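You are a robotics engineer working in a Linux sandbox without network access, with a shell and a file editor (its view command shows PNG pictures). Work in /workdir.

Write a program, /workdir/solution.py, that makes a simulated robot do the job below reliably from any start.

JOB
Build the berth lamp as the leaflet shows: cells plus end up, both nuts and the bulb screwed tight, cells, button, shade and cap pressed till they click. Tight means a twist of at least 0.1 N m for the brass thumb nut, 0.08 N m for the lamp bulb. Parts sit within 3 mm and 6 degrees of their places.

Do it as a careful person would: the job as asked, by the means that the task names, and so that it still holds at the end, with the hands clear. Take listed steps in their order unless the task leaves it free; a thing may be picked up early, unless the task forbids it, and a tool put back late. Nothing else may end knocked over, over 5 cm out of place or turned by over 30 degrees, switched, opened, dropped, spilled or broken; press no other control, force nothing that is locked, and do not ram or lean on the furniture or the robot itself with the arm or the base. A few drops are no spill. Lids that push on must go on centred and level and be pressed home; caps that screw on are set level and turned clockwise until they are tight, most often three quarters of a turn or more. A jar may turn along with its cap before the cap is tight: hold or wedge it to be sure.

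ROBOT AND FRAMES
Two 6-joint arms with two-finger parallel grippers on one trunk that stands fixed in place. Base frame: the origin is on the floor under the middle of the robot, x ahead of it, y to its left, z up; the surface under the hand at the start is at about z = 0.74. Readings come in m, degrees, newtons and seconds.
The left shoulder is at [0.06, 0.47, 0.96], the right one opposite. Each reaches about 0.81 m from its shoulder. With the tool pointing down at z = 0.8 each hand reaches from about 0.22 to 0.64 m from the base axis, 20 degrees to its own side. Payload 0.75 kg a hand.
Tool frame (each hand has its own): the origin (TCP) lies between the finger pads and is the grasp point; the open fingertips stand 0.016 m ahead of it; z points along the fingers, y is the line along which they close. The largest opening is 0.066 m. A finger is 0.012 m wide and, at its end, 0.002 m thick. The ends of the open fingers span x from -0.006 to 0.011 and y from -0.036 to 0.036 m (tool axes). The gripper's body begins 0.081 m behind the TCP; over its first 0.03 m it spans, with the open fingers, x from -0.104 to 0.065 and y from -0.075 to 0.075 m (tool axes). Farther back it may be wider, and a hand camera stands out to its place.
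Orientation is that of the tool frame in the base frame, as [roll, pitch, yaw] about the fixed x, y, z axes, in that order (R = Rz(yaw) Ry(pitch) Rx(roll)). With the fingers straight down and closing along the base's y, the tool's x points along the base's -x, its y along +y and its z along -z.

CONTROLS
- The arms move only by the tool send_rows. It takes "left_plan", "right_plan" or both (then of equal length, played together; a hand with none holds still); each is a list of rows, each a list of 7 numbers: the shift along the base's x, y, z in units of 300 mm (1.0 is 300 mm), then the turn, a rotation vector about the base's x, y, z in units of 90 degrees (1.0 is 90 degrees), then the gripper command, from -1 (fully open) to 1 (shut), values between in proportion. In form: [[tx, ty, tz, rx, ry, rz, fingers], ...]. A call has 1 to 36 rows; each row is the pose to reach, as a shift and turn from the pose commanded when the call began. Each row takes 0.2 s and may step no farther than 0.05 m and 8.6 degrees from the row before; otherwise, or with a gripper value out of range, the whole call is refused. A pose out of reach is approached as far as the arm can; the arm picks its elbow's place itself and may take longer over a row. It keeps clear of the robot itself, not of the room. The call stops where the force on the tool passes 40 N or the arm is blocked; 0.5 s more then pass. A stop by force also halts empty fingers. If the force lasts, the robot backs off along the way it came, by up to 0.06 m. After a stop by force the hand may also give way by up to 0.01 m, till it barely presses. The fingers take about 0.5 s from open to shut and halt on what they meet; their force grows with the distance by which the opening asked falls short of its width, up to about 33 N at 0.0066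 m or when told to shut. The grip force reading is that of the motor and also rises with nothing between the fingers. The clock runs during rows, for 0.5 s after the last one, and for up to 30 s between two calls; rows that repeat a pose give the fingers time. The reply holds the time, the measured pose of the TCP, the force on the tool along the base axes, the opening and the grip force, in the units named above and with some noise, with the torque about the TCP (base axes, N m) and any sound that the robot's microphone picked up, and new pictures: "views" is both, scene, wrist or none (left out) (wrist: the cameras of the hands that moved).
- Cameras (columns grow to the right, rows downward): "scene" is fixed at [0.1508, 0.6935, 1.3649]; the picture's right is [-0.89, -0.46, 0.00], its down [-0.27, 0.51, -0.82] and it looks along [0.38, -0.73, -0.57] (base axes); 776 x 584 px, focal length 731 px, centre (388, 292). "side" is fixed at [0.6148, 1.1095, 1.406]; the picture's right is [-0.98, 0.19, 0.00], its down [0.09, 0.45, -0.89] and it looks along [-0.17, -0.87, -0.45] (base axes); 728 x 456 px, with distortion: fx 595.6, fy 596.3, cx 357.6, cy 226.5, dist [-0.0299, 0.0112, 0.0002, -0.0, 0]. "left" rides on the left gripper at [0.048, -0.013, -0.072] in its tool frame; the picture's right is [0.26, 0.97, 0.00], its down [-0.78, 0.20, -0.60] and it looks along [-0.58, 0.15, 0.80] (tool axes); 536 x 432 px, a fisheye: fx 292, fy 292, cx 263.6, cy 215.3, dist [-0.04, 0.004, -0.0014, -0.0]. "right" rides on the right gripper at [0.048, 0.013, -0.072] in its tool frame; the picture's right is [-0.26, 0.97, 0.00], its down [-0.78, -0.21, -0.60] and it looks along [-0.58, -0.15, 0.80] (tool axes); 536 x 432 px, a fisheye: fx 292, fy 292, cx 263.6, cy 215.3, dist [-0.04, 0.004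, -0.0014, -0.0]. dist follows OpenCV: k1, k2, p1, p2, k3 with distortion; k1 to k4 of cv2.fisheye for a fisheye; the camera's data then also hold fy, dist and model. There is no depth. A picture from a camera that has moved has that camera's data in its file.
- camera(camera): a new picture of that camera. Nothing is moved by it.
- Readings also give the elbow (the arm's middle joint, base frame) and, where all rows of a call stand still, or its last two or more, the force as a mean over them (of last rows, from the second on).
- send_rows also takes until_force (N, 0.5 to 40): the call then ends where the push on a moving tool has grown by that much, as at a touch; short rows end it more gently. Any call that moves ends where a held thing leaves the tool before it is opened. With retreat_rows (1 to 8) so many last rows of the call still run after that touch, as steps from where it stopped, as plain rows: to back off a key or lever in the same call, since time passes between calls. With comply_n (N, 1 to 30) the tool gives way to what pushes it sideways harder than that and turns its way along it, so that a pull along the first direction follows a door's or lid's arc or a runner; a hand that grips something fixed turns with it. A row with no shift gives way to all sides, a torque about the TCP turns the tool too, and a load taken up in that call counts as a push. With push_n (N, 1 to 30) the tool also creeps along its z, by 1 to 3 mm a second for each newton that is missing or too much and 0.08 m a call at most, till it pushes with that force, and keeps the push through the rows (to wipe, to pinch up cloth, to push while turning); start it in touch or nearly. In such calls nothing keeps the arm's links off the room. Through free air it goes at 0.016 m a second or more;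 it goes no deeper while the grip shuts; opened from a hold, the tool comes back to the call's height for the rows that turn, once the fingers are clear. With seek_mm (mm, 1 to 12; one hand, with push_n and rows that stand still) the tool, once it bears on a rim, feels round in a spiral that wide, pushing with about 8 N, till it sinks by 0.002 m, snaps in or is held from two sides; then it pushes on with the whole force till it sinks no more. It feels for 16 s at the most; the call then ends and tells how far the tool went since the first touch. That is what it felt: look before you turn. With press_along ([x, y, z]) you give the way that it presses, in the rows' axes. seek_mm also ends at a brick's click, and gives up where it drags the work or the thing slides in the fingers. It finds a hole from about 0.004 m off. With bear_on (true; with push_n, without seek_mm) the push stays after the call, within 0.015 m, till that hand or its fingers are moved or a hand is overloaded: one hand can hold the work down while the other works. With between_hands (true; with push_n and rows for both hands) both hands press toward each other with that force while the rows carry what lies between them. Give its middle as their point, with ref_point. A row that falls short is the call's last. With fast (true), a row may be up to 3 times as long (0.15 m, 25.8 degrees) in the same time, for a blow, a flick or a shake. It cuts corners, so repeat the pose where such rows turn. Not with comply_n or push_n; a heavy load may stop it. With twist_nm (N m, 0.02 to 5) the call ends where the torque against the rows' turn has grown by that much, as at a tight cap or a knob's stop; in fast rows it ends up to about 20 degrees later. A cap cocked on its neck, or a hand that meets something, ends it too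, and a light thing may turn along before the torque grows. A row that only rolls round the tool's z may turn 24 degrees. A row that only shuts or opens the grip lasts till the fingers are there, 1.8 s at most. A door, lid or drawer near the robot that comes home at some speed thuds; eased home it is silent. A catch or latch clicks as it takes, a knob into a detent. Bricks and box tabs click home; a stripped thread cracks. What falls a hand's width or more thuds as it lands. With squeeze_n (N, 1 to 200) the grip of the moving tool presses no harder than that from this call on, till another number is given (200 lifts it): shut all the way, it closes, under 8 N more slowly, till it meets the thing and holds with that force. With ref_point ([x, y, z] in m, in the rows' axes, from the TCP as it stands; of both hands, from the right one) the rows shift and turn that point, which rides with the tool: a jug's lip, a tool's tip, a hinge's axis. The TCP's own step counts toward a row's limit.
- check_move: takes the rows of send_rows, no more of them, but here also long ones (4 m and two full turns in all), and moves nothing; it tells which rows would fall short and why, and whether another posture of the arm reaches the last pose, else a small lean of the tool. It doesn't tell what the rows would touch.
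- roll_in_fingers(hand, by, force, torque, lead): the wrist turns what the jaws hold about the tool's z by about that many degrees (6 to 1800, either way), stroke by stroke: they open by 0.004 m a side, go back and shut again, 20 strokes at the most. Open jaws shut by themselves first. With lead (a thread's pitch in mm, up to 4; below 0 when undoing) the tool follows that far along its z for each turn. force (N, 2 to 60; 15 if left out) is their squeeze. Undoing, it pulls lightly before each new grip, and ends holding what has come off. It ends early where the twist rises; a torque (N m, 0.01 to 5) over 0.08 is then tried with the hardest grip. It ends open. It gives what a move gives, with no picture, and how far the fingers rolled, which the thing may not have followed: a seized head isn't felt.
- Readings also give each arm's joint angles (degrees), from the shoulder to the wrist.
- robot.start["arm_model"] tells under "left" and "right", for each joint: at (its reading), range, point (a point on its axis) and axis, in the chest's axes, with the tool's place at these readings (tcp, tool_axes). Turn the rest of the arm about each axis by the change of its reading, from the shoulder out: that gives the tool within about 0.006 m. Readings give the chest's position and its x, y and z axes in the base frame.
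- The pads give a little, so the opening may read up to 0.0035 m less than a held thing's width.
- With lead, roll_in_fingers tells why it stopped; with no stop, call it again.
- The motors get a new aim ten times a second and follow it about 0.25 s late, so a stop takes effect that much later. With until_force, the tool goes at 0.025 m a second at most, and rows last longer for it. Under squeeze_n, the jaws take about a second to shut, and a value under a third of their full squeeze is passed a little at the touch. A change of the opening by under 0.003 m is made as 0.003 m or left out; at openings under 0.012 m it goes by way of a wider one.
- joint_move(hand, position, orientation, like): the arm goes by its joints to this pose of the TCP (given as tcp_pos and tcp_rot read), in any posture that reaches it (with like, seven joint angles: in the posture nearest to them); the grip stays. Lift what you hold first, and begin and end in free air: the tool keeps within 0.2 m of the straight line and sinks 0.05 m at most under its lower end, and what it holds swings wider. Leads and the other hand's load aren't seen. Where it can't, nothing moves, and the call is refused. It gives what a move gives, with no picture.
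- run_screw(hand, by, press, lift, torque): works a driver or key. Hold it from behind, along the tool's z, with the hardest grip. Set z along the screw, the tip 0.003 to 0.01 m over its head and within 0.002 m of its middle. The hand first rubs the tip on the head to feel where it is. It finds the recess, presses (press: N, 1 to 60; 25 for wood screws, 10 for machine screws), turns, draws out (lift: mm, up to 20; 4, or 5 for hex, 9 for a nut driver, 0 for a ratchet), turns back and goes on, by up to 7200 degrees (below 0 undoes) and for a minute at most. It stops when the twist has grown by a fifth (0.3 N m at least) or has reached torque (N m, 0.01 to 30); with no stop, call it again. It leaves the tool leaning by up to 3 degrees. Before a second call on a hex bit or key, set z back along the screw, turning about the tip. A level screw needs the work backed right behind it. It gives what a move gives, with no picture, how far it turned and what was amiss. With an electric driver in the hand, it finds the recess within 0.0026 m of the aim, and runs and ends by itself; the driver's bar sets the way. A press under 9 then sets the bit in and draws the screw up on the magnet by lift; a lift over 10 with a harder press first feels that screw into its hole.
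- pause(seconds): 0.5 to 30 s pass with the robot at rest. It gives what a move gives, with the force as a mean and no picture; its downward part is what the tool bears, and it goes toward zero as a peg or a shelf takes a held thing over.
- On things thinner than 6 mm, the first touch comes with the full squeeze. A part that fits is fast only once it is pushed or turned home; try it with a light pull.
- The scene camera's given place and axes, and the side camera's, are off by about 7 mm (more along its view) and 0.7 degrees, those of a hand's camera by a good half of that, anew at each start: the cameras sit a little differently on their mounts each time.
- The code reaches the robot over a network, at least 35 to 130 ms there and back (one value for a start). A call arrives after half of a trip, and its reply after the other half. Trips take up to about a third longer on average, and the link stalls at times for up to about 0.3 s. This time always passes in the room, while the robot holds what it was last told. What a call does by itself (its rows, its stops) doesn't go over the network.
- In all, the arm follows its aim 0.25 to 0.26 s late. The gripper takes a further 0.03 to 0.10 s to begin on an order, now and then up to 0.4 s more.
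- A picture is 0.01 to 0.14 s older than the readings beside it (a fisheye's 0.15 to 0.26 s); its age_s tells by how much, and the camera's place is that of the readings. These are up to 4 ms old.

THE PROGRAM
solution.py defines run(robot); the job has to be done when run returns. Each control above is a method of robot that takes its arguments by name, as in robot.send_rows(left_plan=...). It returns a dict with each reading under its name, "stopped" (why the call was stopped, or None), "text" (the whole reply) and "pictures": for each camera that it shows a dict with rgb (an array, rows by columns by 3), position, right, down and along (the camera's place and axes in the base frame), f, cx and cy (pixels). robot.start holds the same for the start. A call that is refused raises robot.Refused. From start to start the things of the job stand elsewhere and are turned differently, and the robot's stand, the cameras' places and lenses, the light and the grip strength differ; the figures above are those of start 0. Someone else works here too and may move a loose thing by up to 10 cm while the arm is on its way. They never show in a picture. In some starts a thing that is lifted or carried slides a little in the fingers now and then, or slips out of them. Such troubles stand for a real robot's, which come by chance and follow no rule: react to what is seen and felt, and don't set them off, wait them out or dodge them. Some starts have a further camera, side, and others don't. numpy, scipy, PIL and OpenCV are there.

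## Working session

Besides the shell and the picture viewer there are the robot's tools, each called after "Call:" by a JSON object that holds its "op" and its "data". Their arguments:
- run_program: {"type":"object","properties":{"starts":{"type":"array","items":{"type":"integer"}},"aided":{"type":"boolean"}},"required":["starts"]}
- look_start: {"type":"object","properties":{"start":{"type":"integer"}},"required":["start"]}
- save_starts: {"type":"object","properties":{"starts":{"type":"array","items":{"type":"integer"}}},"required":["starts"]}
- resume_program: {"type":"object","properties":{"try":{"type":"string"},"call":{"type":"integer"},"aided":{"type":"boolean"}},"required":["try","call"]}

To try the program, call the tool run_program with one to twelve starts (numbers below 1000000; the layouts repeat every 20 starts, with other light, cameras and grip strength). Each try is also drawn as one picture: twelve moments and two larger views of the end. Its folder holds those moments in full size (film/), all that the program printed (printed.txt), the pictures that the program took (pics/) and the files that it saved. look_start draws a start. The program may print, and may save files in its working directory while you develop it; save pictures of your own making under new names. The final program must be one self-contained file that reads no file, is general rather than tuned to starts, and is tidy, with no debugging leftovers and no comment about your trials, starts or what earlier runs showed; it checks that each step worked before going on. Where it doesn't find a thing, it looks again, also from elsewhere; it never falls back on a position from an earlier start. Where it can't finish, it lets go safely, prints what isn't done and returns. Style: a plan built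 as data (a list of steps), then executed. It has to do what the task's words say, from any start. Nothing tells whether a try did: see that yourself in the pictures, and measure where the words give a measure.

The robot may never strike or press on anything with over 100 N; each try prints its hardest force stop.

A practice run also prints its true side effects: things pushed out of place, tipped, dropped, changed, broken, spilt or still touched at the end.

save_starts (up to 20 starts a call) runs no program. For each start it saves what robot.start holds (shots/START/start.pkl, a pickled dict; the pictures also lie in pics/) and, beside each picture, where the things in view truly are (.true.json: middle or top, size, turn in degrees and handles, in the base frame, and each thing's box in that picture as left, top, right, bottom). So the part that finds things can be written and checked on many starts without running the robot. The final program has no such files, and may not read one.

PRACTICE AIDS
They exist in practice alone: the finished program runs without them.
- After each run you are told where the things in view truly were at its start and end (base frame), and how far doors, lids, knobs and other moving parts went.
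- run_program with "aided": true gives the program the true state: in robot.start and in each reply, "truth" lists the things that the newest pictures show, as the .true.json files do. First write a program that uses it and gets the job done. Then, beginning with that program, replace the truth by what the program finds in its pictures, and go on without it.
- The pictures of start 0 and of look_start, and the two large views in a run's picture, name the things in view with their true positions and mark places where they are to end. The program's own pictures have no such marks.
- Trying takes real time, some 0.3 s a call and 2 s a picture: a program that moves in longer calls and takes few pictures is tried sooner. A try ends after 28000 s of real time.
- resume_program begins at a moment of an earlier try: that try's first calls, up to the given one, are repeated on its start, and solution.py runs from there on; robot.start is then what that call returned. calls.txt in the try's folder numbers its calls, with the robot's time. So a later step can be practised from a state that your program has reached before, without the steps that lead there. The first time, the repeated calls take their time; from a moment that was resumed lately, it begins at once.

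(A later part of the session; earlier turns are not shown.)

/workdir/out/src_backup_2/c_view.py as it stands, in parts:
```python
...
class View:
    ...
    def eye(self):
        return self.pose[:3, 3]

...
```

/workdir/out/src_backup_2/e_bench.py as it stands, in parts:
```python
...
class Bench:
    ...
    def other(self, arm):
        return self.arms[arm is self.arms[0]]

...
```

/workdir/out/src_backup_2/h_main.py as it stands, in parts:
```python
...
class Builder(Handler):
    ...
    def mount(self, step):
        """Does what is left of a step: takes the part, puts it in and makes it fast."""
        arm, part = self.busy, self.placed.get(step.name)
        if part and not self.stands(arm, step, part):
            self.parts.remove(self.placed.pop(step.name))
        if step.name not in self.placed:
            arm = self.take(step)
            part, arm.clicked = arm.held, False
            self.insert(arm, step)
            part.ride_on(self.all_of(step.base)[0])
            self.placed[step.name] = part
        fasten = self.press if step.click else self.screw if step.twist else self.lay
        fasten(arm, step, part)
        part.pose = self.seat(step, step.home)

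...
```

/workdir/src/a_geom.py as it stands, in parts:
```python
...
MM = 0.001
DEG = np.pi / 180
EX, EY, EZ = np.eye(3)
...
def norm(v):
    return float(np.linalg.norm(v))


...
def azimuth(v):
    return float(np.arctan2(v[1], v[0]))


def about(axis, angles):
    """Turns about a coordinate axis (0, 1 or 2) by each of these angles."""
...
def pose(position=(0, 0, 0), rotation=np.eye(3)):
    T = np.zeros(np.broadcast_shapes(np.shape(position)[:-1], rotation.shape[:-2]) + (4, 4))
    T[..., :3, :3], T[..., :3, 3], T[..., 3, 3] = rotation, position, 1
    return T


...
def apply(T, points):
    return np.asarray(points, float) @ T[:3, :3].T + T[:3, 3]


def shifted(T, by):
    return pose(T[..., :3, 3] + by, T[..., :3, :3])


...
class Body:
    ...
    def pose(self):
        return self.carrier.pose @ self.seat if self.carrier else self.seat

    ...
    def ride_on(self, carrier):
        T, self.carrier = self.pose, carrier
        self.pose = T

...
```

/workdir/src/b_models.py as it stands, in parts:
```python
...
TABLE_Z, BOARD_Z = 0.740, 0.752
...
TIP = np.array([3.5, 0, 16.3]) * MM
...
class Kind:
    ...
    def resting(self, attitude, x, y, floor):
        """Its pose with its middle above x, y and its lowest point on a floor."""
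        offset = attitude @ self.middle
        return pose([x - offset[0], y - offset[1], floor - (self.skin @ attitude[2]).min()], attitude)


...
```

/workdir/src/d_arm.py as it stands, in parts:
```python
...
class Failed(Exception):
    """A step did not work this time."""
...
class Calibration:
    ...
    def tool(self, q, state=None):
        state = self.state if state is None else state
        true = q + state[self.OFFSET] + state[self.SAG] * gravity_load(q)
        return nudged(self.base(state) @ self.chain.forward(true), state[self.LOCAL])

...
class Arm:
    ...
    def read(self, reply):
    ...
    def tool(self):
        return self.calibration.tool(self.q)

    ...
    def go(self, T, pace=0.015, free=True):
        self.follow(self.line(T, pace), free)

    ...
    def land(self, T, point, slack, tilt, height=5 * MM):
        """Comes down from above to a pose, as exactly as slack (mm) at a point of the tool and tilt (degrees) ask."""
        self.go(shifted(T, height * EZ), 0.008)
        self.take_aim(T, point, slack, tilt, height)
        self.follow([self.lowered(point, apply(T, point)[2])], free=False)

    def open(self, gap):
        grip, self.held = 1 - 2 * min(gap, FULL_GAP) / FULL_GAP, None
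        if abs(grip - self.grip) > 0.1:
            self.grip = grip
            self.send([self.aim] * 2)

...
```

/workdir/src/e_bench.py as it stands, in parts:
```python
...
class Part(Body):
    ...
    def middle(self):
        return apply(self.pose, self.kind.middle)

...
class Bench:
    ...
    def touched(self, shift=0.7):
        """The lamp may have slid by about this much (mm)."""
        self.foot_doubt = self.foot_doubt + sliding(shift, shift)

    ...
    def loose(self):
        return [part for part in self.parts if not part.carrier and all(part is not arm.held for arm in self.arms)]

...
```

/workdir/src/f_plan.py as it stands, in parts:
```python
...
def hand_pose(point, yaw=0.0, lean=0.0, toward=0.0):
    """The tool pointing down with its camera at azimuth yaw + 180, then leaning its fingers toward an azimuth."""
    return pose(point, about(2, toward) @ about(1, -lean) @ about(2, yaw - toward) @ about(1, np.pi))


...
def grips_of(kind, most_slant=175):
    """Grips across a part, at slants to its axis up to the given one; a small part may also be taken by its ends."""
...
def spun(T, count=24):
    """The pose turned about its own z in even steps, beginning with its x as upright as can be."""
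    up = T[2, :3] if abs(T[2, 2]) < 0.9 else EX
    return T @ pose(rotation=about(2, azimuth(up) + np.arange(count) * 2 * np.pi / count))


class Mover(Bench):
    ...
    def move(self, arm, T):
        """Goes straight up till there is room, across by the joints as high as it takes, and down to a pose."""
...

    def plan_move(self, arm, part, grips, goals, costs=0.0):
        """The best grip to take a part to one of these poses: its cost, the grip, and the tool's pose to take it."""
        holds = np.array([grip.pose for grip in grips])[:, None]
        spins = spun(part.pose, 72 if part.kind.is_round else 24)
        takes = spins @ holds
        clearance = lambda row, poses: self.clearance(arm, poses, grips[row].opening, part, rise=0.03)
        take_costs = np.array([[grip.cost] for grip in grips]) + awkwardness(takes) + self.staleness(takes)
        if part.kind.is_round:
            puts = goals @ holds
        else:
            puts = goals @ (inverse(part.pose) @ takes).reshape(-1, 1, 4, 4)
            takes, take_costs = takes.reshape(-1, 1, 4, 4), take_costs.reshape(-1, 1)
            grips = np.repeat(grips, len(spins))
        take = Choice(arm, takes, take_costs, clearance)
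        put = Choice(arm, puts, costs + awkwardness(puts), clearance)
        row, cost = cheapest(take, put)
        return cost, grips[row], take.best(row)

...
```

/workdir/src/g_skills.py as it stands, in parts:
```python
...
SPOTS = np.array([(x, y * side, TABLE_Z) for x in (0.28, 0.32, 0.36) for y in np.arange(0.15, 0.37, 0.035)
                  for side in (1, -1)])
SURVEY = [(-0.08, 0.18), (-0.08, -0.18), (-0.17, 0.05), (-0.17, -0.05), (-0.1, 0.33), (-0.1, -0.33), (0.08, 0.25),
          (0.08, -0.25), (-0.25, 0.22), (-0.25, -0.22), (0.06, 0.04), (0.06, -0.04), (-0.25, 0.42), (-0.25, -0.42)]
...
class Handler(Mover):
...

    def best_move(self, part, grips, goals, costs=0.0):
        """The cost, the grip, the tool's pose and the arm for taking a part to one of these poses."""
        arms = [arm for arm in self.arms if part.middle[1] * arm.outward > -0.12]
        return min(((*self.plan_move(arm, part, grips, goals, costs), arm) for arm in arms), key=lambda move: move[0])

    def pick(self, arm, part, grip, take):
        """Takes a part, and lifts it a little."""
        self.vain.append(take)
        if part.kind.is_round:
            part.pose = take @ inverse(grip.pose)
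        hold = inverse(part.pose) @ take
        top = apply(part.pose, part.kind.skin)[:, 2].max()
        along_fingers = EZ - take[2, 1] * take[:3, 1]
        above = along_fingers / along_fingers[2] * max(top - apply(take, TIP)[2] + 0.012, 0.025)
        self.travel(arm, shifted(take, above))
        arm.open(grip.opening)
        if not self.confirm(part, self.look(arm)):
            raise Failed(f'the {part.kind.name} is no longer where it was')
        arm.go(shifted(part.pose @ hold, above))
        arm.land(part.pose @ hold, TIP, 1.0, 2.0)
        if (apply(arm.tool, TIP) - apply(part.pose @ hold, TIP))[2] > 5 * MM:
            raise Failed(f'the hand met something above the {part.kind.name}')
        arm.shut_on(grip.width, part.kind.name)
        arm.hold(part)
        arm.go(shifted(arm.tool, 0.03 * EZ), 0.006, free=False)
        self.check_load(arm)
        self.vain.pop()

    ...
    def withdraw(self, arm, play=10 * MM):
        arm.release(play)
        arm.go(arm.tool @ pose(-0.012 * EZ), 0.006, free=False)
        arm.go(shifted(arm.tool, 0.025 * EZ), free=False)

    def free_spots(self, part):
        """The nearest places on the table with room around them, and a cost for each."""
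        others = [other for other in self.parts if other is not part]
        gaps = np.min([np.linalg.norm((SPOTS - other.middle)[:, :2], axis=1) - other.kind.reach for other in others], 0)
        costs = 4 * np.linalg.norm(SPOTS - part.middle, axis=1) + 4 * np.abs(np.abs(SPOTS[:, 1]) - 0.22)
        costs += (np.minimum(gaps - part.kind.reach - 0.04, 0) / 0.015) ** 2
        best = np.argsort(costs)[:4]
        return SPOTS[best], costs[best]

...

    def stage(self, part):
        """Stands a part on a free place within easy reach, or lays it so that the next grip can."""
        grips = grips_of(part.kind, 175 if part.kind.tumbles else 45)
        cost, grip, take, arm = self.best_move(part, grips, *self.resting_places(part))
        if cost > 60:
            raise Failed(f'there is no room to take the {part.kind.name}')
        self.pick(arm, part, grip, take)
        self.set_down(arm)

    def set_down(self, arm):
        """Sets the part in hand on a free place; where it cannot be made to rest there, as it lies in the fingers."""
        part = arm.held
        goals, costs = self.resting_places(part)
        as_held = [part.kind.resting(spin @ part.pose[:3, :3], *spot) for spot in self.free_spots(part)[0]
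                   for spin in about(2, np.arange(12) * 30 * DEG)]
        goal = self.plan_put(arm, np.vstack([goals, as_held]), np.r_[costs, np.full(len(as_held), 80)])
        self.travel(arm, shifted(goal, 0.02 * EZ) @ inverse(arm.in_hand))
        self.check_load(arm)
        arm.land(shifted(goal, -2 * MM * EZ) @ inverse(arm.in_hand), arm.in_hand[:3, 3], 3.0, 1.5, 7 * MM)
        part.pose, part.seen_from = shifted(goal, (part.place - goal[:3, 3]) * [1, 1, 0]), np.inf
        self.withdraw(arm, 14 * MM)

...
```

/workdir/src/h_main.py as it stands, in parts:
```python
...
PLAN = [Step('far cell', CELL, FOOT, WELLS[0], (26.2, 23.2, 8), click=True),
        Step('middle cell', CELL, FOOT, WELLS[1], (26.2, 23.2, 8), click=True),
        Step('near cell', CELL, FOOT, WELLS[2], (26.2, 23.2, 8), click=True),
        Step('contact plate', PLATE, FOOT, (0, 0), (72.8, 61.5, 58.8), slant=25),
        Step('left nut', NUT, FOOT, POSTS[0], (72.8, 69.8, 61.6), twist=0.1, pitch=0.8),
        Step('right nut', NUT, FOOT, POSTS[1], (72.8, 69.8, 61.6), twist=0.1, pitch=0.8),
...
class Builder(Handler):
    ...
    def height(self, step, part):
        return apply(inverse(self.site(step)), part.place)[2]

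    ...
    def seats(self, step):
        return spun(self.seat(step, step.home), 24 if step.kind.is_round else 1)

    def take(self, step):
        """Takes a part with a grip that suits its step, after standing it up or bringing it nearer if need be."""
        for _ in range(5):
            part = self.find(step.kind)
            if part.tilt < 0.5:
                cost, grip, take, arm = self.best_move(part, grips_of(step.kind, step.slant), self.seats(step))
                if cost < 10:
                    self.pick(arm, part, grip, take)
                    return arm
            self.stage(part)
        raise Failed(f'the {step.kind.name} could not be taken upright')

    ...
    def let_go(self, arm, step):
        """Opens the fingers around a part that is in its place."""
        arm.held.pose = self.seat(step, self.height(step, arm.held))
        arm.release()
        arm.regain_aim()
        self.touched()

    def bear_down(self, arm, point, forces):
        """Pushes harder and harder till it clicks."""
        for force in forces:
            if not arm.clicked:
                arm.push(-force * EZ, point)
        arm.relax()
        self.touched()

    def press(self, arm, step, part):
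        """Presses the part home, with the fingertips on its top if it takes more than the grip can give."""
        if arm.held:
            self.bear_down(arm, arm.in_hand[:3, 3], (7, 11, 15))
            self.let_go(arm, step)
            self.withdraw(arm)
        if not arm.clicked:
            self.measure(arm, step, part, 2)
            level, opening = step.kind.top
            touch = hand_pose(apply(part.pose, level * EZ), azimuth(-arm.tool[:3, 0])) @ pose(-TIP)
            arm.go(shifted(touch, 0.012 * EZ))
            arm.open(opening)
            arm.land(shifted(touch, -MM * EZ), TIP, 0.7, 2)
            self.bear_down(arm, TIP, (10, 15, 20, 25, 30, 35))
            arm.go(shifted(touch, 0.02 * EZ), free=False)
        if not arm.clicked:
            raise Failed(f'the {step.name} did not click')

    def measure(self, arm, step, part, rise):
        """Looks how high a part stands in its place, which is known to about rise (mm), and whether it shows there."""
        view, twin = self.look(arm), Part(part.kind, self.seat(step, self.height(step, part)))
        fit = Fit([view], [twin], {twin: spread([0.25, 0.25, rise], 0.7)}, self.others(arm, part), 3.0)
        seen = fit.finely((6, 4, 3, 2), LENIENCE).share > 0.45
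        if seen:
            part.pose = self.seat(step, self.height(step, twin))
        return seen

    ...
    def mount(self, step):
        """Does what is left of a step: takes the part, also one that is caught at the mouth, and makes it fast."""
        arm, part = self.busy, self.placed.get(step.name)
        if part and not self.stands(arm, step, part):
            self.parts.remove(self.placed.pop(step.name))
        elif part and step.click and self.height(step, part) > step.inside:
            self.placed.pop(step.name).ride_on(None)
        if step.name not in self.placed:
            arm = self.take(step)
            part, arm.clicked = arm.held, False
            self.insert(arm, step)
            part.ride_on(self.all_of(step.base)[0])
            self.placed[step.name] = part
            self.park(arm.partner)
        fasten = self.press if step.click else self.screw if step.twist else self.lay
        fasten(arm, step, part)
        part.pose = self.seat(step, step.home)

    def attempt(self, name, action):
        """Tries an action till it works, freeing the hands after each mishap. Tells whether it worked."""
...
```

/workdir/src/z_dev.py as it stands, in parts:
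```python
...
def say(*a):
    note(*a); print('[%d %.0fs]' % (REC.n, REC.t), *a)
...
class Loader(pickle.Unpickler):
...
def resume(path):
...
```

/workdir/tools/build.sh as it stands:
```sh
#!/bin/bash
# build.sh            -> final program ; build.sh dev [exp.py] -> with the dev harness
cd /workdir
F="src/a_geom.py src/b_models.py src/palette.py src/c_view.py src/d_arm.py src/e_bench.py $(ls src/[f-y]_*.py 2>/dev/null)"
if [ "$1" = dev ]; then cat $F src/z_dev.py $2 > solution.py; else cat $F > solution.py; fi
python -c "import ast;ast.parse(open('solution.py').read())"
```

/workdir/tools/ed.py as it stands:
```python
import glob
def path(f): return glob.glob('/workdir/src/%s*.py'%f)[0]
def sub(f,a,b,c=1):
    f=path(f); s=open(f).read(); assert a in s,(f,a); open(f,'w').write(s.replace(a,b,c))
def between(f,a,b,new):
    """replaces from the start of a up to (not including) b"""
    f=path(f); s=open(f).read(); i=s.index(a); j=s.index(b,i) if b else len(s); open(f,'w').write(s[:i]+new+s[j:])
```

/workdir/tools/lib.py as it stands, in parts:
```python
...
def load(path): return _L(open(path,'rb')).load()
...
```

```bash
cd /workdir; sed -n 1,70p runs/031_start78/detail.txt | cut -c1-190; grep -n "look\|watched\|load\|FAILED\|sunk\|CHECK" runs/031_start78/detail.txt | awk -F'[][]' '{split($2,a," "); if (a[1]>=1202) print}' | cut -c1-190 | (head -40; echo ...; tail -n 40 | head -22)
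```

```text
[1005 1641s]    look right share 0.62 board 330/498 lamp 82/169 corr [-0.32  0.45 -0.32  0.08  0.06  0.03] foot [322.31  13.34 740.52] -3.5
[1005 1641s]    measured shade True 20.3 share 0.65 [] []
[1006 1641s]    look right share 0.55 board 283/500 lamp 87/169 corr [ 0.15  0.53 -0.1  -0.   -0.02 -0.03] foot [322.11  12.73 740.59] -3.6
[1006 1641s]    measured shade True 20.1 share 0.66 [] []
[1010 1648s]    aim True tries 2 [ 0.21 -0.48 -0.   -0.35  0.14 -0.16]
[1011 1650s]    landed [ 0.54 -0.55  2.98]
[1012 1652s] push 10 right tcp [327.04  12.63 887.89] F [ 0.9 -0.2 16.2] gap 51.0 {}
[1013 1653s] push 15 right tcp [327.15  13.36 887.79] F [ 3.7  7.6 21.6] gap 51.0 {}
[1014 1655s] push 20 right tcp [327.04  12.76 887.85] F [-4.9 -7.8 19.5] gap 51.0 {}
[1015 1657s] push 25 right tcp [327.04  13.07 887.73] F [ 4.1  7.9 32.7] gap 51.0 {}
[1016 1659s] push 30 right tcp [327.02  12.73 887.72] F [ 3.3  4.8 37.1] gap 51.0 {}
[1017 1660s] push 35 right tcp [326.97  12.95 887.49] F [-0.6 -2.1  2.9] gap 51.0 {'stopped': 'stopped in row 3 (right hand): the force on the tool passed its limit at 40 N (the readings are
[1019 1662s] FAILED the shade did not click
[1023 1666s]    look right share 0.55 board 103/189 lamp 118/215 corr [-0.36  0.14 -0.93  0.04  0.14  0.06] foot [322.48  12.56 740.76] -4.7
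[1023 1666s]    measured shade False 20.1 share 0.44 [] []
[1025 1669s]    look right share 0.54 board 147/253 lamp 167/324 corr [ 0.    0.14 -0.04  0.09  0.01 -0.06] foot [322.32  12.53 740.76] -4.7
[1025 1669s]    measured shade True 19.5 share 0.52 [] []
[1027 1672s]    look right share 0.54 board 105/197 lamp 116/213 corr [-0.32  0.16 -0.83  0.04  0.08  0.01] foot [322.37  12.49 740.89] -4.7
[1027 1672s]    measured shade True 20.2 share 0.48 [] []
[1030 1678s]    aim True tries 1 [-0.33 -0.59 -0.   -0.75  0.52 -0.04]
[1031 1679s]    landed [ 0.91  1.4  16.32]
[1032 1680s] push 10 right tcp [327.65  12.76 901.57] F [ 4.3  9.1 20.1] gap 51.6 {'stops so far': '1, the hardest at 40 N'}
[1033 1682s] push 15 right tcp [327.54  12.32 901.82] F [-3.6 -5.2 17. ] gap 51.0 {'stops so far': '1, the hardest at 40 N'}
[1034 1684s] push 20 right tcp [327.64  12.46 901.82] F [-2.  -2.1 25.4] gap 51.3 {'stops so far': '1, the hardest at 40 N'}
[1035 1686s] push 25 right tcp [327.63  12.38 901.83] F [ 1.8  3.1 32.7] gap 51.3 {'stops so far': '1, the hardest at 40 N'}
[1036 1687s] push 30 right tcp [327.41  12.59 901.67] F [-3.  -4.3  1.4] gap 51.0 {'stopped': 'stopped in row 5 (right hand): the force on the tool passed its limit at 40 N (the readings are
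[1037 1689s] push 35 right tcp [327.41  12.56 901.65] F [-3.2 -4.5  0.8] gap 51.0 {'stopped': 'stopped in row 6 (right hand): the force on the tool passed its limit at 48 N (the readings are
[1039 1691s] FAILED the shade did not click
[1043 1695s]    look right share 0.57 board 121/215 lamp 121/207 corr [-0.1   0.01 -0.2   0.    0.05  0.03] foot [322.37  12.77 740.93] -4.9
[1043 1695s]    measured shade True 20.4 share 0.46 [] []
[1044 1695s]    look right share 0.60 board 132/218 lamp 124/206 corr [ 0.11 -0.02  0.09  0.   -0.01  0.  ] foot [322.11  12.9  740.89] -4.8
[1044 1695s]    measured shade True 20.0 share 0.47 [] []
[1054 1710s]    aim True tries 8 [-0.04  0.27 -0.    0.76  0.7   0.01]
[1055 1711s]    landed [-0.27 -0.32  1.82]
[1056 1713s] push 10 right tcp [326.59  11.73 886.73] F [-4.7 -7.7 10.5] gap 51.3 {'stops so far': '3, the hardest at 48 N'}
[1057 1714s] push 15 right tcp [326.69  12.53 886.6 ] F [-2.8 -6.  16.8] gap 51.0 {'stops so far': '3, the hardest at 48 N'}
[1058 1716s] push 20 right tcp [326.7   12.64 886.55] F [ 1.6  1.4 27.8] gap 51.0 {'stops so far': '3, the hardest at 48 N'}
[1059 1718s] push 25 right tcp [326.8   12.31 886.48] F [ 5.7  8.9 34.9] gap 51.0 {'stops so far': '3, the hardest at 48 N'}
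[1060 1720s] push 30 right tcp [326.63  12.12 886.24] F [-2.  -3.5  2.3] gap 51.0 {'stopped': 'stopped in row 5 (right hand): the force on the tool passed its limit at 40 N (the readings are
[1061 1722s] push 35 right tcp [326.77  12.34 886.15] F [-1.1 -2.4  2.5] gap 51.0 {'stopped': 'stopped in row 6 (right hand): the force on the tool passed its limit at 40 N (the readings are
[1063 1724s] FAILED the shade did not click
[1067 1728s]    look right share 0.59 board 108/184 lamp 123/209 corr [ 0.    0.03  0.04  0.01 -0.    0.01] foot [322.24  12.7  740.87] -4.6
[1067 1728s]    measured shade False 20.0 share 0.43 [] []
[1069 1731s]    look right share 0.53 board 147/255 lamp 160/323 corr [-0.05  0.13 -0.07  0.02 -0.03 -0.02] foot [322.22  12.66 740.88] -4.6
[1069 1731s]    measured shade True 19.5 share 0.52 [] []
[1071 1735s]    look right share 0.54 board 91/175 lamp 118/211 corr [-0.32  0.22 -0.71  0.06  0.08 -0.01] foot [322.3   12.61 740.96] -4.6
[1071 1735s]    measured shade True 20.0 share 0.50 [] []
[1074 1740s]    aim True tries 1 [-0.11  0.07 -0.   -0.5   0.57 -0.03]
[1075 1741s]    landed [0.25 0.32 2.39]
[1076 1743s] push 10 right tcp [327.11  13.08 887.02] F [ 1.6  2.2 15.3] gap 51.0 {'stops so far': '5, the hardest at 48 N'}
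[1077 1744s] push 15 right tcp [327.18  14.34 886.89] F [-1.3 -1.  18.1] gap 51.0 {'stops so far': '5, the hardest at 48 N'}
[1078 1746s] push 20 right tcp [327.3   14.57 887.02] F [ -9.1 -14.1  17.7] gap 51.0 {'stops so far': '5, the hardest at 48 N'}
[1079 1748s] push 25 right tcp [327.25  14.39 886.96] F [ 0.7 -1.3 29.8] gap 51.0 {'stops so far': '5, the hardest at 48 N'}
[1080 1750s] push 30 right tcp [327.42  14.32 886.95] F [-1.5 -4.5 34.7] gap 51.0 {'stops so far': '5, the hardest at 48 N'}
[1081 1751s] push 35 right tcp [327.2   14.62 886.76] F [-2.5 -1.4  3.6] gap 51.0 {'stopped': 'stopped in row 5 (right hand): the force on the tool passed its limit at 43 N (the readings are
[1083 1754s] FAILED the shade did not click
[1087 1758s]    look right share 0.51 board 80/172 lamp 114/206 corr [ 0.02  0.02 -0.16  0.01  0.01 -0.  ] foot [322.28  12.25 741.  ] -4.4
[1087 1758s]    measured shade True 20.3 share 0.46 [] []
[1088 1758s]    look right share 0.56 board 89/172 lamp 122/204 corr [ 0.02 -0.22  0.15 -0.   -0.    0.02] foot [322.25  12.67 740.93] -4.4
[1088 1758s]    measured shade True 19.8 share 0.50 [] []
[1091 1764s]    aim True tries 1 [ 0.13 -0.12 -0.   -0.    0.37  0.02]
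[1092 1765s]    landed [0.39 0.45 2.12]
[1093 1767s] push 10 right tcp [327.04  12.67 886.65] F [ 3.3  6.8 17.1] gap 51.0 {'stops so far': '6, the hardest at 48 N'}
[1094 1769s] push 15 right tcp [327.25  13.75 886.78] F [-1.5 -0.1 17.7] gap 51.0 {'stops so far': '6, the hardest at 48 N'}
[1095 1770s] push 20 right tcp [327.24  13.62 886.81] F [ -6.7 -11.7  18.6] gap 51.0 {'stops so far': '6, the hardest at 48 N'}
[1096 1772s] push 25 right tcp [327.34  13.56 886.84] F [-1.5 -3.1 29.8] gap 51.0 {'stops so far': '6, the hardest at 48 N'}
[1097 1774s] push 30 right tcp [327.35  13.57 886.82] F [-2.6 -5.9 32.6] gap 51.0 {'stops so far': '6, the hardest at 48 N'}
[1098 1775s] push 35 right tcp [327.13  13.84 886.52] F [-1.7 -1.7  3.2] gap 51.0 {'stopped': 'stopped in row 2 (right hand): the force on the tool passed its limit at 40 N (the readings are
[1100 1777s] FAILED the shade did not click
[1104 1781s]    look right share 0.53 board 87/163 lamp 113/212 corr [-0.01  0.01 -0.19  0.01  0.01  0.01] foot [322.44  12.65 741.03] -4.5
138:[1202 1924s] FAILED the shade did not click
140:[1208 1934s]    look right share 0.44 board 119/269 lamp 0/0 corr [-0.62  2.09 -0.4   0.15  0.11  0.36] foot [322.72  12.52 741.23] -4.2
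143:[1211 1943s]    look right share 0.33 board 30/90 lamp 0/0 corr [ 0.35  1.48 -0.37  0.09  0.03  0.08] foot [322.72  12.52 741.23] -4.2
148:[1218 1953s]    look right share 0.49 board 45/91 lamp 0/0 corr [-0.03  0.13  0.01  0.01  0.   -0.01] foot [322.72  12.52 741.23] -4.2
149:[1218 1953s]    load 0.5 share 0.92 [136.] moved [-0.16  0.   -0.34  0.1   0.11 -0.02]
150:[1218 1953s] CHECKPOINT taken cap
151:[1220 1961s]    look right share 0.51 board 102/198 lamp 62/121 corr [-0.46 -0.07 -0.64  0.04  0.05 -0.09] foot [322.02  13.   741.3 ] -4.2
152:[1220 1961s]    load 0.5 share 0.92 [136.] moved [ 0.01  0.01  0.21 -0.16  0.04  0.03]
153:[1220 1961s]    watched [  0.64  -1.37 158.28] tilt 0.9 []
154:[1222 1964s]    look right share 0.53 board 91/179 lamp 57/98 corr [-0.07 -0.02 -0.15  0.04 -0.01 -0.06] foot [321.81  13.04 741.34] -4.2
155:[1222 1964s]    load 0.5 share 0.91 [134.] moved [-0.   -0.04 -0.02 -0.01  0.05 -0.01]
156:[1222 1964s]    watched [ -0.54  -1.69 147.11] tilt 0.8 []
158:[1225 1967s]    look right share 0.57 board 106/179 lamp 53/102 corr [-0.11 -0.12  0.03  0.02 -0.01 -0.03] foot [321.82  13.2  741.32] -4.2
159:[1225 1967s]    load 0.5 share 0.93 [137.] moved [ 0.02  0.02 -0.01  0.03 -0.01  0.  ]
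160:[1225 1967s]    watched [  0.     0.15 146.53] tilt 1.0 []
182:[1246 2011s]    sunk cap [  0.18   1.34 125.8 ]
183:[1247 2011s]    look right share 0.48 board 88/178 lamp 46/99 corr [ 0.01 -0.17 -0.   -0.01  0.02  0.  ] foot [321.81  14.34 741.31] -4.2
184:[1247 2011s]    load 0.5 share 0.84 [125.] moved [-0.06 -0.03 -0.16 -0.06 -0.35  0.  ]
185:[1247 2011s]    watched [  0.34   0.01 145.45] tilt 1.0 []
186:[1249 2013s]    look right share 0.48 board 85/181 lamp 50/100 corr [-0.01  0.13 -0.09 -0.01 -0.01  0.01] foot [321.89  14.14 741.36] -4.2
187:[1249 2013s]    load 0.5 share 0.86 [127.] moved [ 0.    0.    0.01  0.05 -0.02 -0.01]
188:[1249 2013s]    watched [ -0.06  -0.68 149.  ] tilt 0.5 []
190:[1253 2018s]    look right share 0.50 board 94/180 lamp 46/101 corr [-0.01 -0.01 -0.02  0.01 -0.01 -0.03] foot [321.8   14.16 741.36] -4.2
191:[1253 2018s]    load 0.5 share 0.86 [128.] moved [ 0.    0.01 -0.02 -0.1   0.1   0.02]
192:[1253 2018s]    watched [  0.26   0.31 149.44] tilt 0.8 []
214:[1275 2064s]    sunk cap [ -0.11   1.22 126.22]
215:[1276 2064s]    look right share 0.52 board 90/179 lamp 53/98 corr [-0.1  -0.06 -0.01  0.01 -0.   -0.02] foot [322.04  14.63 741.36] -4.2
216:[1276 2064s]    load 0.5 share 0.80 [119.] moved [-0.15 -0.   -0.2   0.   -0.99 -0.  ]
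217:[1276 2064s]    watched [ -0.3    0.7  145.92] tilt 1.1 []
218:[1278 2066s]    look right share 0.54 board 101/178 lamp 50/102 corr [-0.13  0.05 -0.04  0.01 -0.01 -0.03] foot [322.1   14.58 741.37] -4.2
219:[1278 2066s]    load 0.5 share 0.84 [125.] moved [ 0.02  0.01  0.04  0.13 -0.01 -0.02]
220:[1278 2066s]    watched [ -0.17   0.56 148.32] tilt 0.4 []
222:[1279 2066s]    look right share 0.58 board 106/178 lamp 56/101 corr [-0.07  0.02 -0.06  0.01 -0.01 -0.04] foot [322.08  14.54 741.39] -4.2
223:[1279 2066s]    load 0.5 share 0.85 [126.] moved [ 0.02  0.   -0.02  0.04 -0.02 -0.  ]
224:[1279 2066s]    watched [ -0.24   0.64 148.27] tilt 0.4 []
246:[1301 2112s]    sunk cap [ -0.05   0.38 125.51]
247:[1302 2112s]    look right share 0.58 board 104/175 lamp 55/99 corr [-0.06 -0.05 -0.04  0.01 -0.01 -0.03] foot [321.93  14.91 741.41] -4.2
248:[1302 2112s]    load 0.5 share 0.81 [120.] moved [-0.06 -0.05 -0.21  0.07 -0.07 -0.03]
249:[1302 2112s]    watched [  0.18  -0.05 145.16] tilt 0.7 []
250:[1304 2114s]    look right share 0.55 board 100/177 lamp 50/95 corr [-0.12 -0.07 -0.06  0.   -0.   -0.02] foot [321.99  15.03 741.43] -4.2
...
351:[1390 2268s]    load 0.5 share 0.84 [125.] moved [ 0.03  0.03 -0.    0.05 -0.08  0.  ]
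352:[1390 2268s]    watched [  0.35   1.07 150.24] tilt 0.7 []
354:[1391 2268s]    look right share 0.58 board 107/176 lamp 56/103 corr [-0.07  0.01 -0.02  0.   -0.01 -0.01] foot [322.05  15.54 741.59] -4.2
355:[1391 2268s]    load 0.5 share 0.86 [128.] moved [-0.01 -0.01  0.01 -0.03 -0.09  0.  ]
356:[1391 2268s]    watched [  0.26   1.08 150.22] tilt 0.7 []
378:[1413 2314s]    sunk cap [ -0.19   0.35 125.3 ]
379:[1414 2314s]    look right share 0.59 board 104/173 lamp 52/92 corr [-0.07 -0.04 -0.    0.01 -0.01 -0.02] foot [322.19  15.85 741.6 ] -4.2
380:[1414 2314s]    load 0.5 share 0.73 [108.] moved [ 0.02 -0.05 -0.4  -0.37  0.38  0.04]
381:[1414 2314s]    load 2 share 0.85 [124.] moved [-0.04 -0.01 -0.2  -0.07 -0.88  0.01]
382:[1414 2314s]    watched [ -0.32  -0.02 145.  ] tilt 1.3 []
383:[1416 2316s]    look right share 0.60 board 106/176 lamp 57/97 corr [-0.13 -0.06 -0.06 -0.    0.02 -0.02] foot [322.26  15.93 741.6 ] -4.2
384:[1416 2316s]    load 0.5 share 0.88 [128.] moved [ 0.02 -0.   -0.06  0.    0.2   0.  ]
385:[1416 2316s]    watched [ -0.44  -0.68 149.55] tilt 0.8 []
387:[1418 2317s]    look right share 0.58 board 107/176 lamp 54/100 corr [-0.06 -0.02 -0.03 -0.    0.01 -0.01] foot [322.27  15.99 741.6 ] -4.2
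388:[1418 2317s]    load 0.5 share 0.86 [126.] moved [-0.01  0.01  0.03 -0.1  -0.1   0.01]
389:[1418 2317s]    watched [  0.5    0.44 149.88] tilt 1.0 []
411:[1440 2363s]    sunk cap [  1.1    0.27 125.73]
412:[1441 2363s]    look right share 0.57 board 100/174 lamp 56/100 corr [-0.06 -0.   -0.1  -0.    0.01 -0.02] foot [322.24  15.99 741.63] -4.2
413:[1441 2363s]    load 0.5 share 0.82 [120.] moved [-0.13 -0.07 -0.24  0.13  0.23 -0.03]
414:[1441 2363s]    watched [  1.21   0.25 145.33] tilt 0.9 []
415:[1442 2365s] FAILED the cap did not go in
417:[1442 2365s] FAILED the shade cap cannot be brought to its place with this grip
```

```bash
cd /workdir; export OPENBLAS_NUM_THREADS=1; cat > /tmp/e.py <<'E'
exec(open('/workdir/tools/ed.py').read())
sub('h','''        elif part and step.click and self.height(step, part) > step.inside:
            self.placed.pop(step.name).ride_on(None)
''','')
sub('h','''takes the part, also one that is caught at the mouth, and makes it fast.''','''takes the part, puts it in and makes it fast.''')
between('h','    def press(','    def measure(','''    def press(self, arm, step, part):
        """Presses the part home, with the fingertips if the grip gives too little. If in vain, it counts as loose."""
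        if arm.held:
            self.bear_down(arm, arm.in_hand[:3, 3], (7, 11, 15))
            self.let_go(arm, step)
            self.withdraw(arm)
        for _ in range(2):
            if not arm.clicked:
                self.press_top(arm, step, part)
        if not arm.clicked:
            self.placed.pop(step.name).ride_on(None)
            raise Failed(f'the {step.name} did not click')

    def press_top(self, arm, step, part):
        self.measure(arm, step, part, 2)
        level, opening = step.kind.top
        touch = hand_pose(apply(part.pose, level * EZ), azimuth(-arm.tool[:3, 0])) @ pose(-TIP)
        arm.go(shifted(touch, 0.012 * EZ))
        arm.open(opening)
        arm.land(shifted(touch, -MM * EZ), TIP, 0.7, 2)
        self.bear_down(arm, TIP, (10, 15, 20, 25, 30, 35))
        arm.go(shifted(touch, 0.02 * EZ), free=False)

''')
between('g','    def free_spots(','    def stage(','''    def free_spots(self, part, arm):
        """The nearest places on an arm's side of the table with room around them, and a cost for each."""
        spots, others = SPOTS * [1, arm.outward, 1], [other for other in self.parts if other is not part]
        gaps = np.min([np.linalg.norm((spots - other.middle)[:, :2], axis=1) - other.kind.reach for other in others], 0)
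        costs = 4 * np.linalg.norm(spots - part.middle, axis=1) + 4 * np.abs(SPOTS[:, 1] - 0.22)
        costs += (np.minimum(gaps - part.kind.reach - 0.04, 0) / 0.015) ** 2
        best = np.argsort(costs)[:4]
        return spots[best], costs[best]

    def resting_places(self, part, arm):
        """Poses on the table that bring a part nearer to standing within an arm's easy reach, and a cost for each."""
        kind, goals, costs = part.kind, [], []
        for spot, cost in zip(*self.free_spots(part, arm)):
            outward = azimuth(spot - arm.chain.shoulder)
            goals += list(spun(kind.resting(np.eye(3), *spot), 12))
            costs += [cost] * 12
            for way in (np.arange(-2, 3) * 40 * DEG if kind.tumbles and part.tilt > 1 else []):
                goals += list(spun(kind.resting(about(2, outward + way) @ about(1, np.pi / 2), *spot), 4))
                costs += [cost + 8 + abs(way)] * 4
        return np.array(goals), np.array(costs)

''')
between('g','SPOTS = ','SURVEY = ','''SPOTS = np.array([(x, y, TABLE_Z) for x in (0.28, 0.32, 0.36) for y in np.arange(0.15, 0.37, 0.035)])
''')
between('g','    def best_move(','    def pick(','''    def best_move(self, part, grips, goals):
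        """The cost, the grip, the tool's pose and the arm for taking a part to one of that arm's goals."""
        arms = [arm for arm in self.arms if part.middle[1] * arm.outward > -0.12]
        return min(((*self.plan_move(arm, part, grips, *goals(arm)), arm) for arm in arms), key=lambda move: move[0])

''')
sub('g','self.best_move(part, grips, *self.resting_places(part))','self.best_move(part, grips, functools.partial(self.resting_places, part))')
sub('g','goals, costs = self.resting_places(part)','goals, costs = self.resting_places(part, arm)')
sub('g','self.free_spots(part)[0]','self.free_spots(part, arm)[0]')
sub('f','def plan_move(self, arm, part, grips, goals, costs=0.0):','def plan_move(self, arm, part, grips, goals, costs):')
sub('h','''                cost, grip, take, arm = self.best_move(part, grips_of(step.kind, step.slant), self.seats(step))
''','''                grips = grips_of(step.kind, step.slant)
                cost, grip, take, arm = self.best_move(part, grips, lambda _: (self.seats(step), 0.0))
''')
E
python /tmp/e.py; awk 'length>120{print FILENAME": "FNR}' src/[a-y]*.py; cat > exp/e18.py <<'E'


def experiment(robot):
    b = resume('/workdir/out/state_1001.pkl')
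    old = Loader(open('/workdir/runs/030_start78/state_940.pkl', 'rb')).load()
    b.board.pose = old.board.pose
    for a, o in zip(b.arms, old.arms): a.calibration = o.calibration
    b.touched(3)
    b.upset = True
    for step in PLAN[8:]:
        say(step.name, b.attempt(step.name, functools.partial(b.mount, step)))
    b.attempt('away', b.stand_clear)
E
tools/build.sh dev; (python tools/fake.py 10 > /tmp/a.txt 2>&1 & python tools/fake.py 4 > /tmp/b.txt 2>&1; wait); tail -n 18 /tmp/a.txt /tmp/b.txt | cut -c1-160;  tools/build.sh dev exp/e18.py
```

```text
==> /tmp/a.txt <==
[85 157s] foot [335.44   5.7  740.  ] [(533, -70, 0, 0)]
[115 205s] far cell 8.0
[167 282s] middle cell 8.0
[241 395s] near cell 8.0
[270 430s] contact plate 58.8
[364 563s]    twist 0.22
[367 567s] left nut 61.6
[480 746s]    twist 0.25
[483 750s] right nut 61.6
[596 918s]    twist 0.22
[599 922s] bulb 4.8
[629 970s] button 17.5
[665 1027s] shade 18.0
[694 1067s] cap 116.0
The lamp is built.
fake time 1073, pictures 135, real 96

==> /tmp/b.txt <==
[71 118s] foot [341.15  11.17 740.  ] [(533, 30, 0, 0)]
[124 195s] far cell 8.0
[178 278s] middle cell 8.0
[249 380s] near cell 8.0
[278 416s] contact plate 58.8
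[351 516s]    twist 0.23
[354 520s] left nut 61.6
[451 658s]    twist 0.22
[454 662s] right nut 61.6
[546 806s]    twist 0.22
[549 810s] bulb 4.8
[579 855s] button 17.5
[614 909s] shade 18.0
[644 952s] cap 116.0
The lamp is built.
fake time 958, pictures 121, real 87
```

Call:
{"op": "resume_program", "data": {"try": "runs/030_start78", "call": 1001}}

```text
start 78: the program ran to its end; ended at 1868 s after 134 calls; force stops 2, the hardest at 47 N; side effects: none; picture: runs/032_start78/film.png
truly, at the start (base frame, m): contact plate middle [0.593, 0.19, 0.76], turned -78.0 degrees; green cell middle [0.517, 0.236, 0.759], turned -60.0 degrees; green cell middle [0.473, 0.19, 0.78], turned -90.0 degrees; green cell middle [0.497, 0.143, 0.759], turned -7.0 degrees; brass thumb nut middle [0.523, 0.313, 0.761], turned -67.0 degrees; brass thumb nut middle [0.625, 0.318, 0.761], turned -40.0 degrees; lamp bulb middle [0.407, -0.085, 0.753], turned -175.0 degrees; dimmer button middle [0.377, -0.033, 0.748], turned 174.0 degrees; lamp shade middle [0.572, -0.118, 0.815], turned -169.0 degrees; shade cap middle [0.464, -0.283, 0.758], turned 69.0 degrees; lamp foot middle [0.533, 0.03, 0.789], turned -90.0 degrees; lamp parts board middle [0.553, 0.03, 0.753], turned -90.0 degrees
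truly, at the end (base frame, m): contact plate middle [0.331, 0.008, 0.808], turned -93.0 degrees; brass thumb nut middle [0.328, -0.031, 0.814], turned 84.0 degrees; lamp bulb middle [0.331, 0.008, 0.831], turned -119.0 degrees; dimmer button middle [0.253, 0.013, 0.766], turned 22.0 degrees; lamp shade middle [0.33, 0.009, 0.821], turned -176.0 degrees; shade cap middle [0.33, 0.009, 0.885], turned 172.0 degrees; red t-shirt middle [0.676, 0.487, 0.784], its own corners (two of the hem, then the upper outer ends) [[0.77, 0.496, 0.743], [0.666, 0.468, 0.742], [0.757, 0.616, 0.752], [0.745, 0.428, 0.741]], the middle of its top edge [0.566, 0.52, 0.745], 12% lying open
[1032] While shade: the shade did not click.
[1035] While shade: the left hand has no room to look from.
[1101 1803s] shade 18.0
[1101 1803s] shade True
[1134 1862s] cap 116.0
[1134 1862s] cap True
```

```bash
cd /workdir; grep -v "comb\|load" runs/032_start78/detail.txt | cut -c1-180 | sed -n 20,110p
```

```text
[1028 1677s] push 25 right tcp [328.29  12.15 887.49] F [ -7.9 -14.2  24.8] gap 51.0 {'stops so far': '1, the hardest at 40 N'}
[1029 1679s] push 30 right tcp [328.39  12.18 887.48] F [-3.9 -6.  36.5] gap 51.0 {'stops so far': '1, the hardest at 40 N'}
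[1030 1680s] push 35 right tcp [328.21  12.24 887.19] F [-0.6 -3.   3. ] gap 51.0 {'stopped': 'stopped in row 3 (right hand): the force on the tool passed its limit at 47 N (the re
[1032 1682s] FAILED the shade did not click
[1035 1686s] FAILED the left hand has no room to look from
[1042 1708s]    look left share 0.74 board 268/359 lamp 94/128 corr [-0.12 -0.07 -0.02  0.03  0.02 -0.02] foot [323.55  12.8  740.8 ] -3.4
[1042 1708s] inspect lamp shade True [324.24  10.68 824.79] tilt 4 moved [0.25 0.   0.83]
[1042 1708s] plan lamp shade [324.24  10.68 824.79] tilt 4 left cost 0.0 lean 1
[1045 1716s]    look left share 0.74 board 211/275 lamp 38/61 corr [ 0.2  -0.   -0.05  0.    0.    0.02] foot [323.54  12.71 740.8 ] -3.4
[1045 1716s]    confirm True [ 0.38  0.12  0.34 -0.07 -0.08 -0.  ]
[1048 1721s]    aim True tries 1 [ 0.28  0.28  0.   -0.03 -0.19 -0.1 ]
[1049 1722s]    landed [0.49 0.98 0.43]
[1050 1723s] shut on lamp shade left tcp [325.76   4.41 893.77] F [-0.9  1.6 -0.1] gap 40.8 {'stops so far': '2, the hardest at 47 N'}
[1052 1726s]    look left share 0.80 board 191/235 lamp 20/29 corr [ 0.01 -0.04 -0.12  0.    0.03 -0.01] foot [323.52  12.69 740.81] -3.3
[1052 1726s] CHECKPOINT taken shade
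[1056 1738s]    look left share 0.75 board 295/394 lamp 12/18 corr [ 0.09  0.06  0.04  0.04 -0.01 -0.02] foot [323.49  12.65 740.81] -3.3
[1057 1738s]    look right share 0.77 board 264/354 lamp 365/466 corr [ 0.33 -0.33  0.06  0.05 -0.04 -0.08] foot [323.14  12.82 740.77] -3.2
[1057 1738s]    watched [  1.53  -1.89 126.25] tilt 1.4 []
[1059 1744s]    look left share 0.76 board 319/416 lamp 25/34 corr [ 0.   -0.14 -0.03 -0.01  0.01 -0.01] foot [323.17  12.83 740.76] -3.2
[1060 1744s]    look right share 0.76 board 289/377 lamp 149/196 corr [0.03 0.03 0.03 0.04 0.01 0.02] foot [323.12  12.77 740.74] -3.2
[1060 1744s]    watched [-0.85  1.03 28.01] tilt 0.3 []
[1066 1753s]    aim False tries 6 [-0.77  1.4   0.    0.82  0.1  -0.22]
[1067 1753s]    look left share 0.77 board 322/417 lamp 30/38 corr [-0.09  0.02 -0.01  0.02  0.01 -0.  ] foot [323.16  12.76 740.73] -3.2
[1068 1753s]    look right share 0.76 board 289/376 lamp 143/196 corr [ 0.01 -0.05 -0.01  0.02  0.01  0.01] foot [323.15  12.83 740.74] -3.1
[1068 1753s]    watched [ 0.28  0.56 25.99] tilt 0.7 []
[1074 1762s]    aim False tries 6 [ 0.51  0.1   0.    0.68 -0.25 -0.02]
[1077 1766s]    sunk shade [ 1.58 -1.25 19.01]
[1078 1766s]    look left share 0.77 board 313/402 lamp 31/47 corr [ 0.01 -0.05  0.03  0.02 -0.01 -0.  ] foot [323.43  12.86 740.73] -3.2
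[1079 1766s]    look right share 0.80 board 307/392 lamp 187/223 corr [ 0.   -0.   -0.02  0.    0.01 -0.01] foot [323.27  12.93 740.72] -3.1
[1079 1766s]    watched [ 0.23 -0.85 19.17] tilt 0.6 []
[1081 1775s] push 7 left tcp [326.79  10.85 890.92] F [-2.7  3.8  8.5] gap 40.8 {'stops so far': '2, the hardest at 47 N'}
[1082 1777s] push 11 left tcp [326.94  10.79 890.64] F [ 0.3 -2.8 15.8] gap 40.8 {'stops so far': '2, the hardest at 47 N'}
[1083 1779s] push 15 left tcp [326.87  10.64 890.51] F [-2.6  2.2 18.6] gap 40.8 {'stops so far': '2, the hardest at 47 N'}
[1088 1784s]    look left share 0.83 board 368/478 lamp 212/224 corr [-0.18  0.29  0.43  0.1   0.13  0.02] foot [323.49  12.73 740.52] -2.9
[1088 1784s]    measured shade True 19.1 share 0.98 [] []
[1096 1795s]    aim True tries 6 [ 0.69 -0.08  0.    0.62  0.14 -0.23]
[1097 1797s]    landed [ 0.95 -0.84  1.91]
[1098 1799s] push 10 left tcp [327.71   8.53 884.58] F [-2.4  4.7 10.5] gap 50.8 {'stops so far': '2, the hardest at 47 N'}
[1099 1800s] push 15 left tcp [327.97   8.64 883.33] F [-3.   4.4 14.5] gap 50.8 {'heard': 'snap', 'stops so far': '2, the hardest at 47 N'}
[1101 1803s] shade 18.0
[1101 1803s] CHECKPOINT done shade
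[1101 1803s] shade True
[1104 1814s]    look right share 0.73 board 192/263 lamp 1/2 corr [ 0.39  0.02  0.01 -0.01 -0.01  0.  ] foot [323.49  12.73 740.52] -2.9
[1104 1814s] inspect shade cap True [ 457.17 -279.45  758.48] tilt 20 moved [-0.85 -0.15  0.34]
[1104 1814s] plan shade cap [ 457.17 -279.45  758.48] tilt 20 right cost 0.1 lean 10
[1107 1820s]    look right share 0.50 board 47/94 lamp 0/0 corr [ 0.48  0.16 -0.18 -0.   -0.03 -0.02] foot [323.49  12.73 740.52] -2.9
[1107 1820s]    confirm True [ 0.25  0.29 -0.5  -0.55  0.54  0.19]
[1111 1827s]    aim True tries 2 [ 0.42  0.27 -0.    0.12  0.03  0.01]
[1112 1828s]    landed [ 0.46  0.08 -0.94]
[1113 1830s] shut on shade cap right tcp [ 458.14 -283.66  766.35] F [ 1.7 -0.1 -1.2] gap 48.9 {'stops so far': '2, the hardest at 47 N'}
[1115 1832s]    look right share 0.54 board 50/92 lamp 0/0 corr [ 0.12  0.1  -0.07  0.   -0.    0.02] foot [323.49  12.73 740.52] -2.9
[1115 1832s] CHECKPOINT taken cap
[1117 1840s]    look right share 0.69 board 131/206 lamp 96/123 corr [ 0.17 -0.22 -0.03  0.01 -0.    0.  ] foot [322.94  13.35 740.53] -2.9
[1117 1840s]    watched [  0.62   2.02 158.18] tilt 0.6 []
[1119 1842s]    look right share 0.73 board 118/192 lamp 101/106 corr [ 0.16  0.01  0.36  0.02  0.   -0.  ] foot [322.84  13.28 740.38] -2.9
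[1119 1842s]    watched [  1.31   0.5  148.65] tilt 0.3 []
[1120 1843s]    aim True tries 1 [ 0.15  0.26 -0.    0.09  0.61  0.14]
[1121 1843s]    look right share 0.74 board 115/186 lamp 100/105 corr [-0.09  0.02 -0.13  0.01  0.   -0.01] foot [322.89  13.24 740.44] -2.9
[1121 1843s]    watched [  0.16   0.79 147.75] tilt 0.7 []
[1121 1843s]    aim True tries 0 [-0.01  0.32 -0.    0.02  0.49  0.14]
[1126 1851s]    sunk cap [  0.71   0.52 117.09]
[1127 1851s]    look right share 0.72 board 108/175 lamp 65/66 corr [-0.04 -0.01 -0.2   0.01 -0.   -0.02] foot [322.86  13.27 740.53] -2.9
[1127 1851s]    watched [  0.78   0.57 134.71] tilt 0.8 []
[1128 1853s] push 7 right tcp [325.82  13.6  894.79] F [ 1.8  3.1 13.6] gap 48.9 {'stops so far': '2, the hardest at 47 N'}
[1129 1854s] push 11 right tcp [325.93  13.6  894.58] F [ 3.7  8.5 19.8] gap 48.9 {'stops so far': '2, the hardest at 47 N'}
[1130 1856s] push 15 right tcp [325.62  13.21 893.64] F [ 2.2  7.9 24.1] gap 48.9 {'heard': 'snap', 'stops so far': '2, the hardest at 47 N'}
[1134 1862s] cap 116.0
[1134 1862s] CHECKPOINT done cap
[1134 1862s] cap True
[1135 1868s] cpu 8.974844936999999
```

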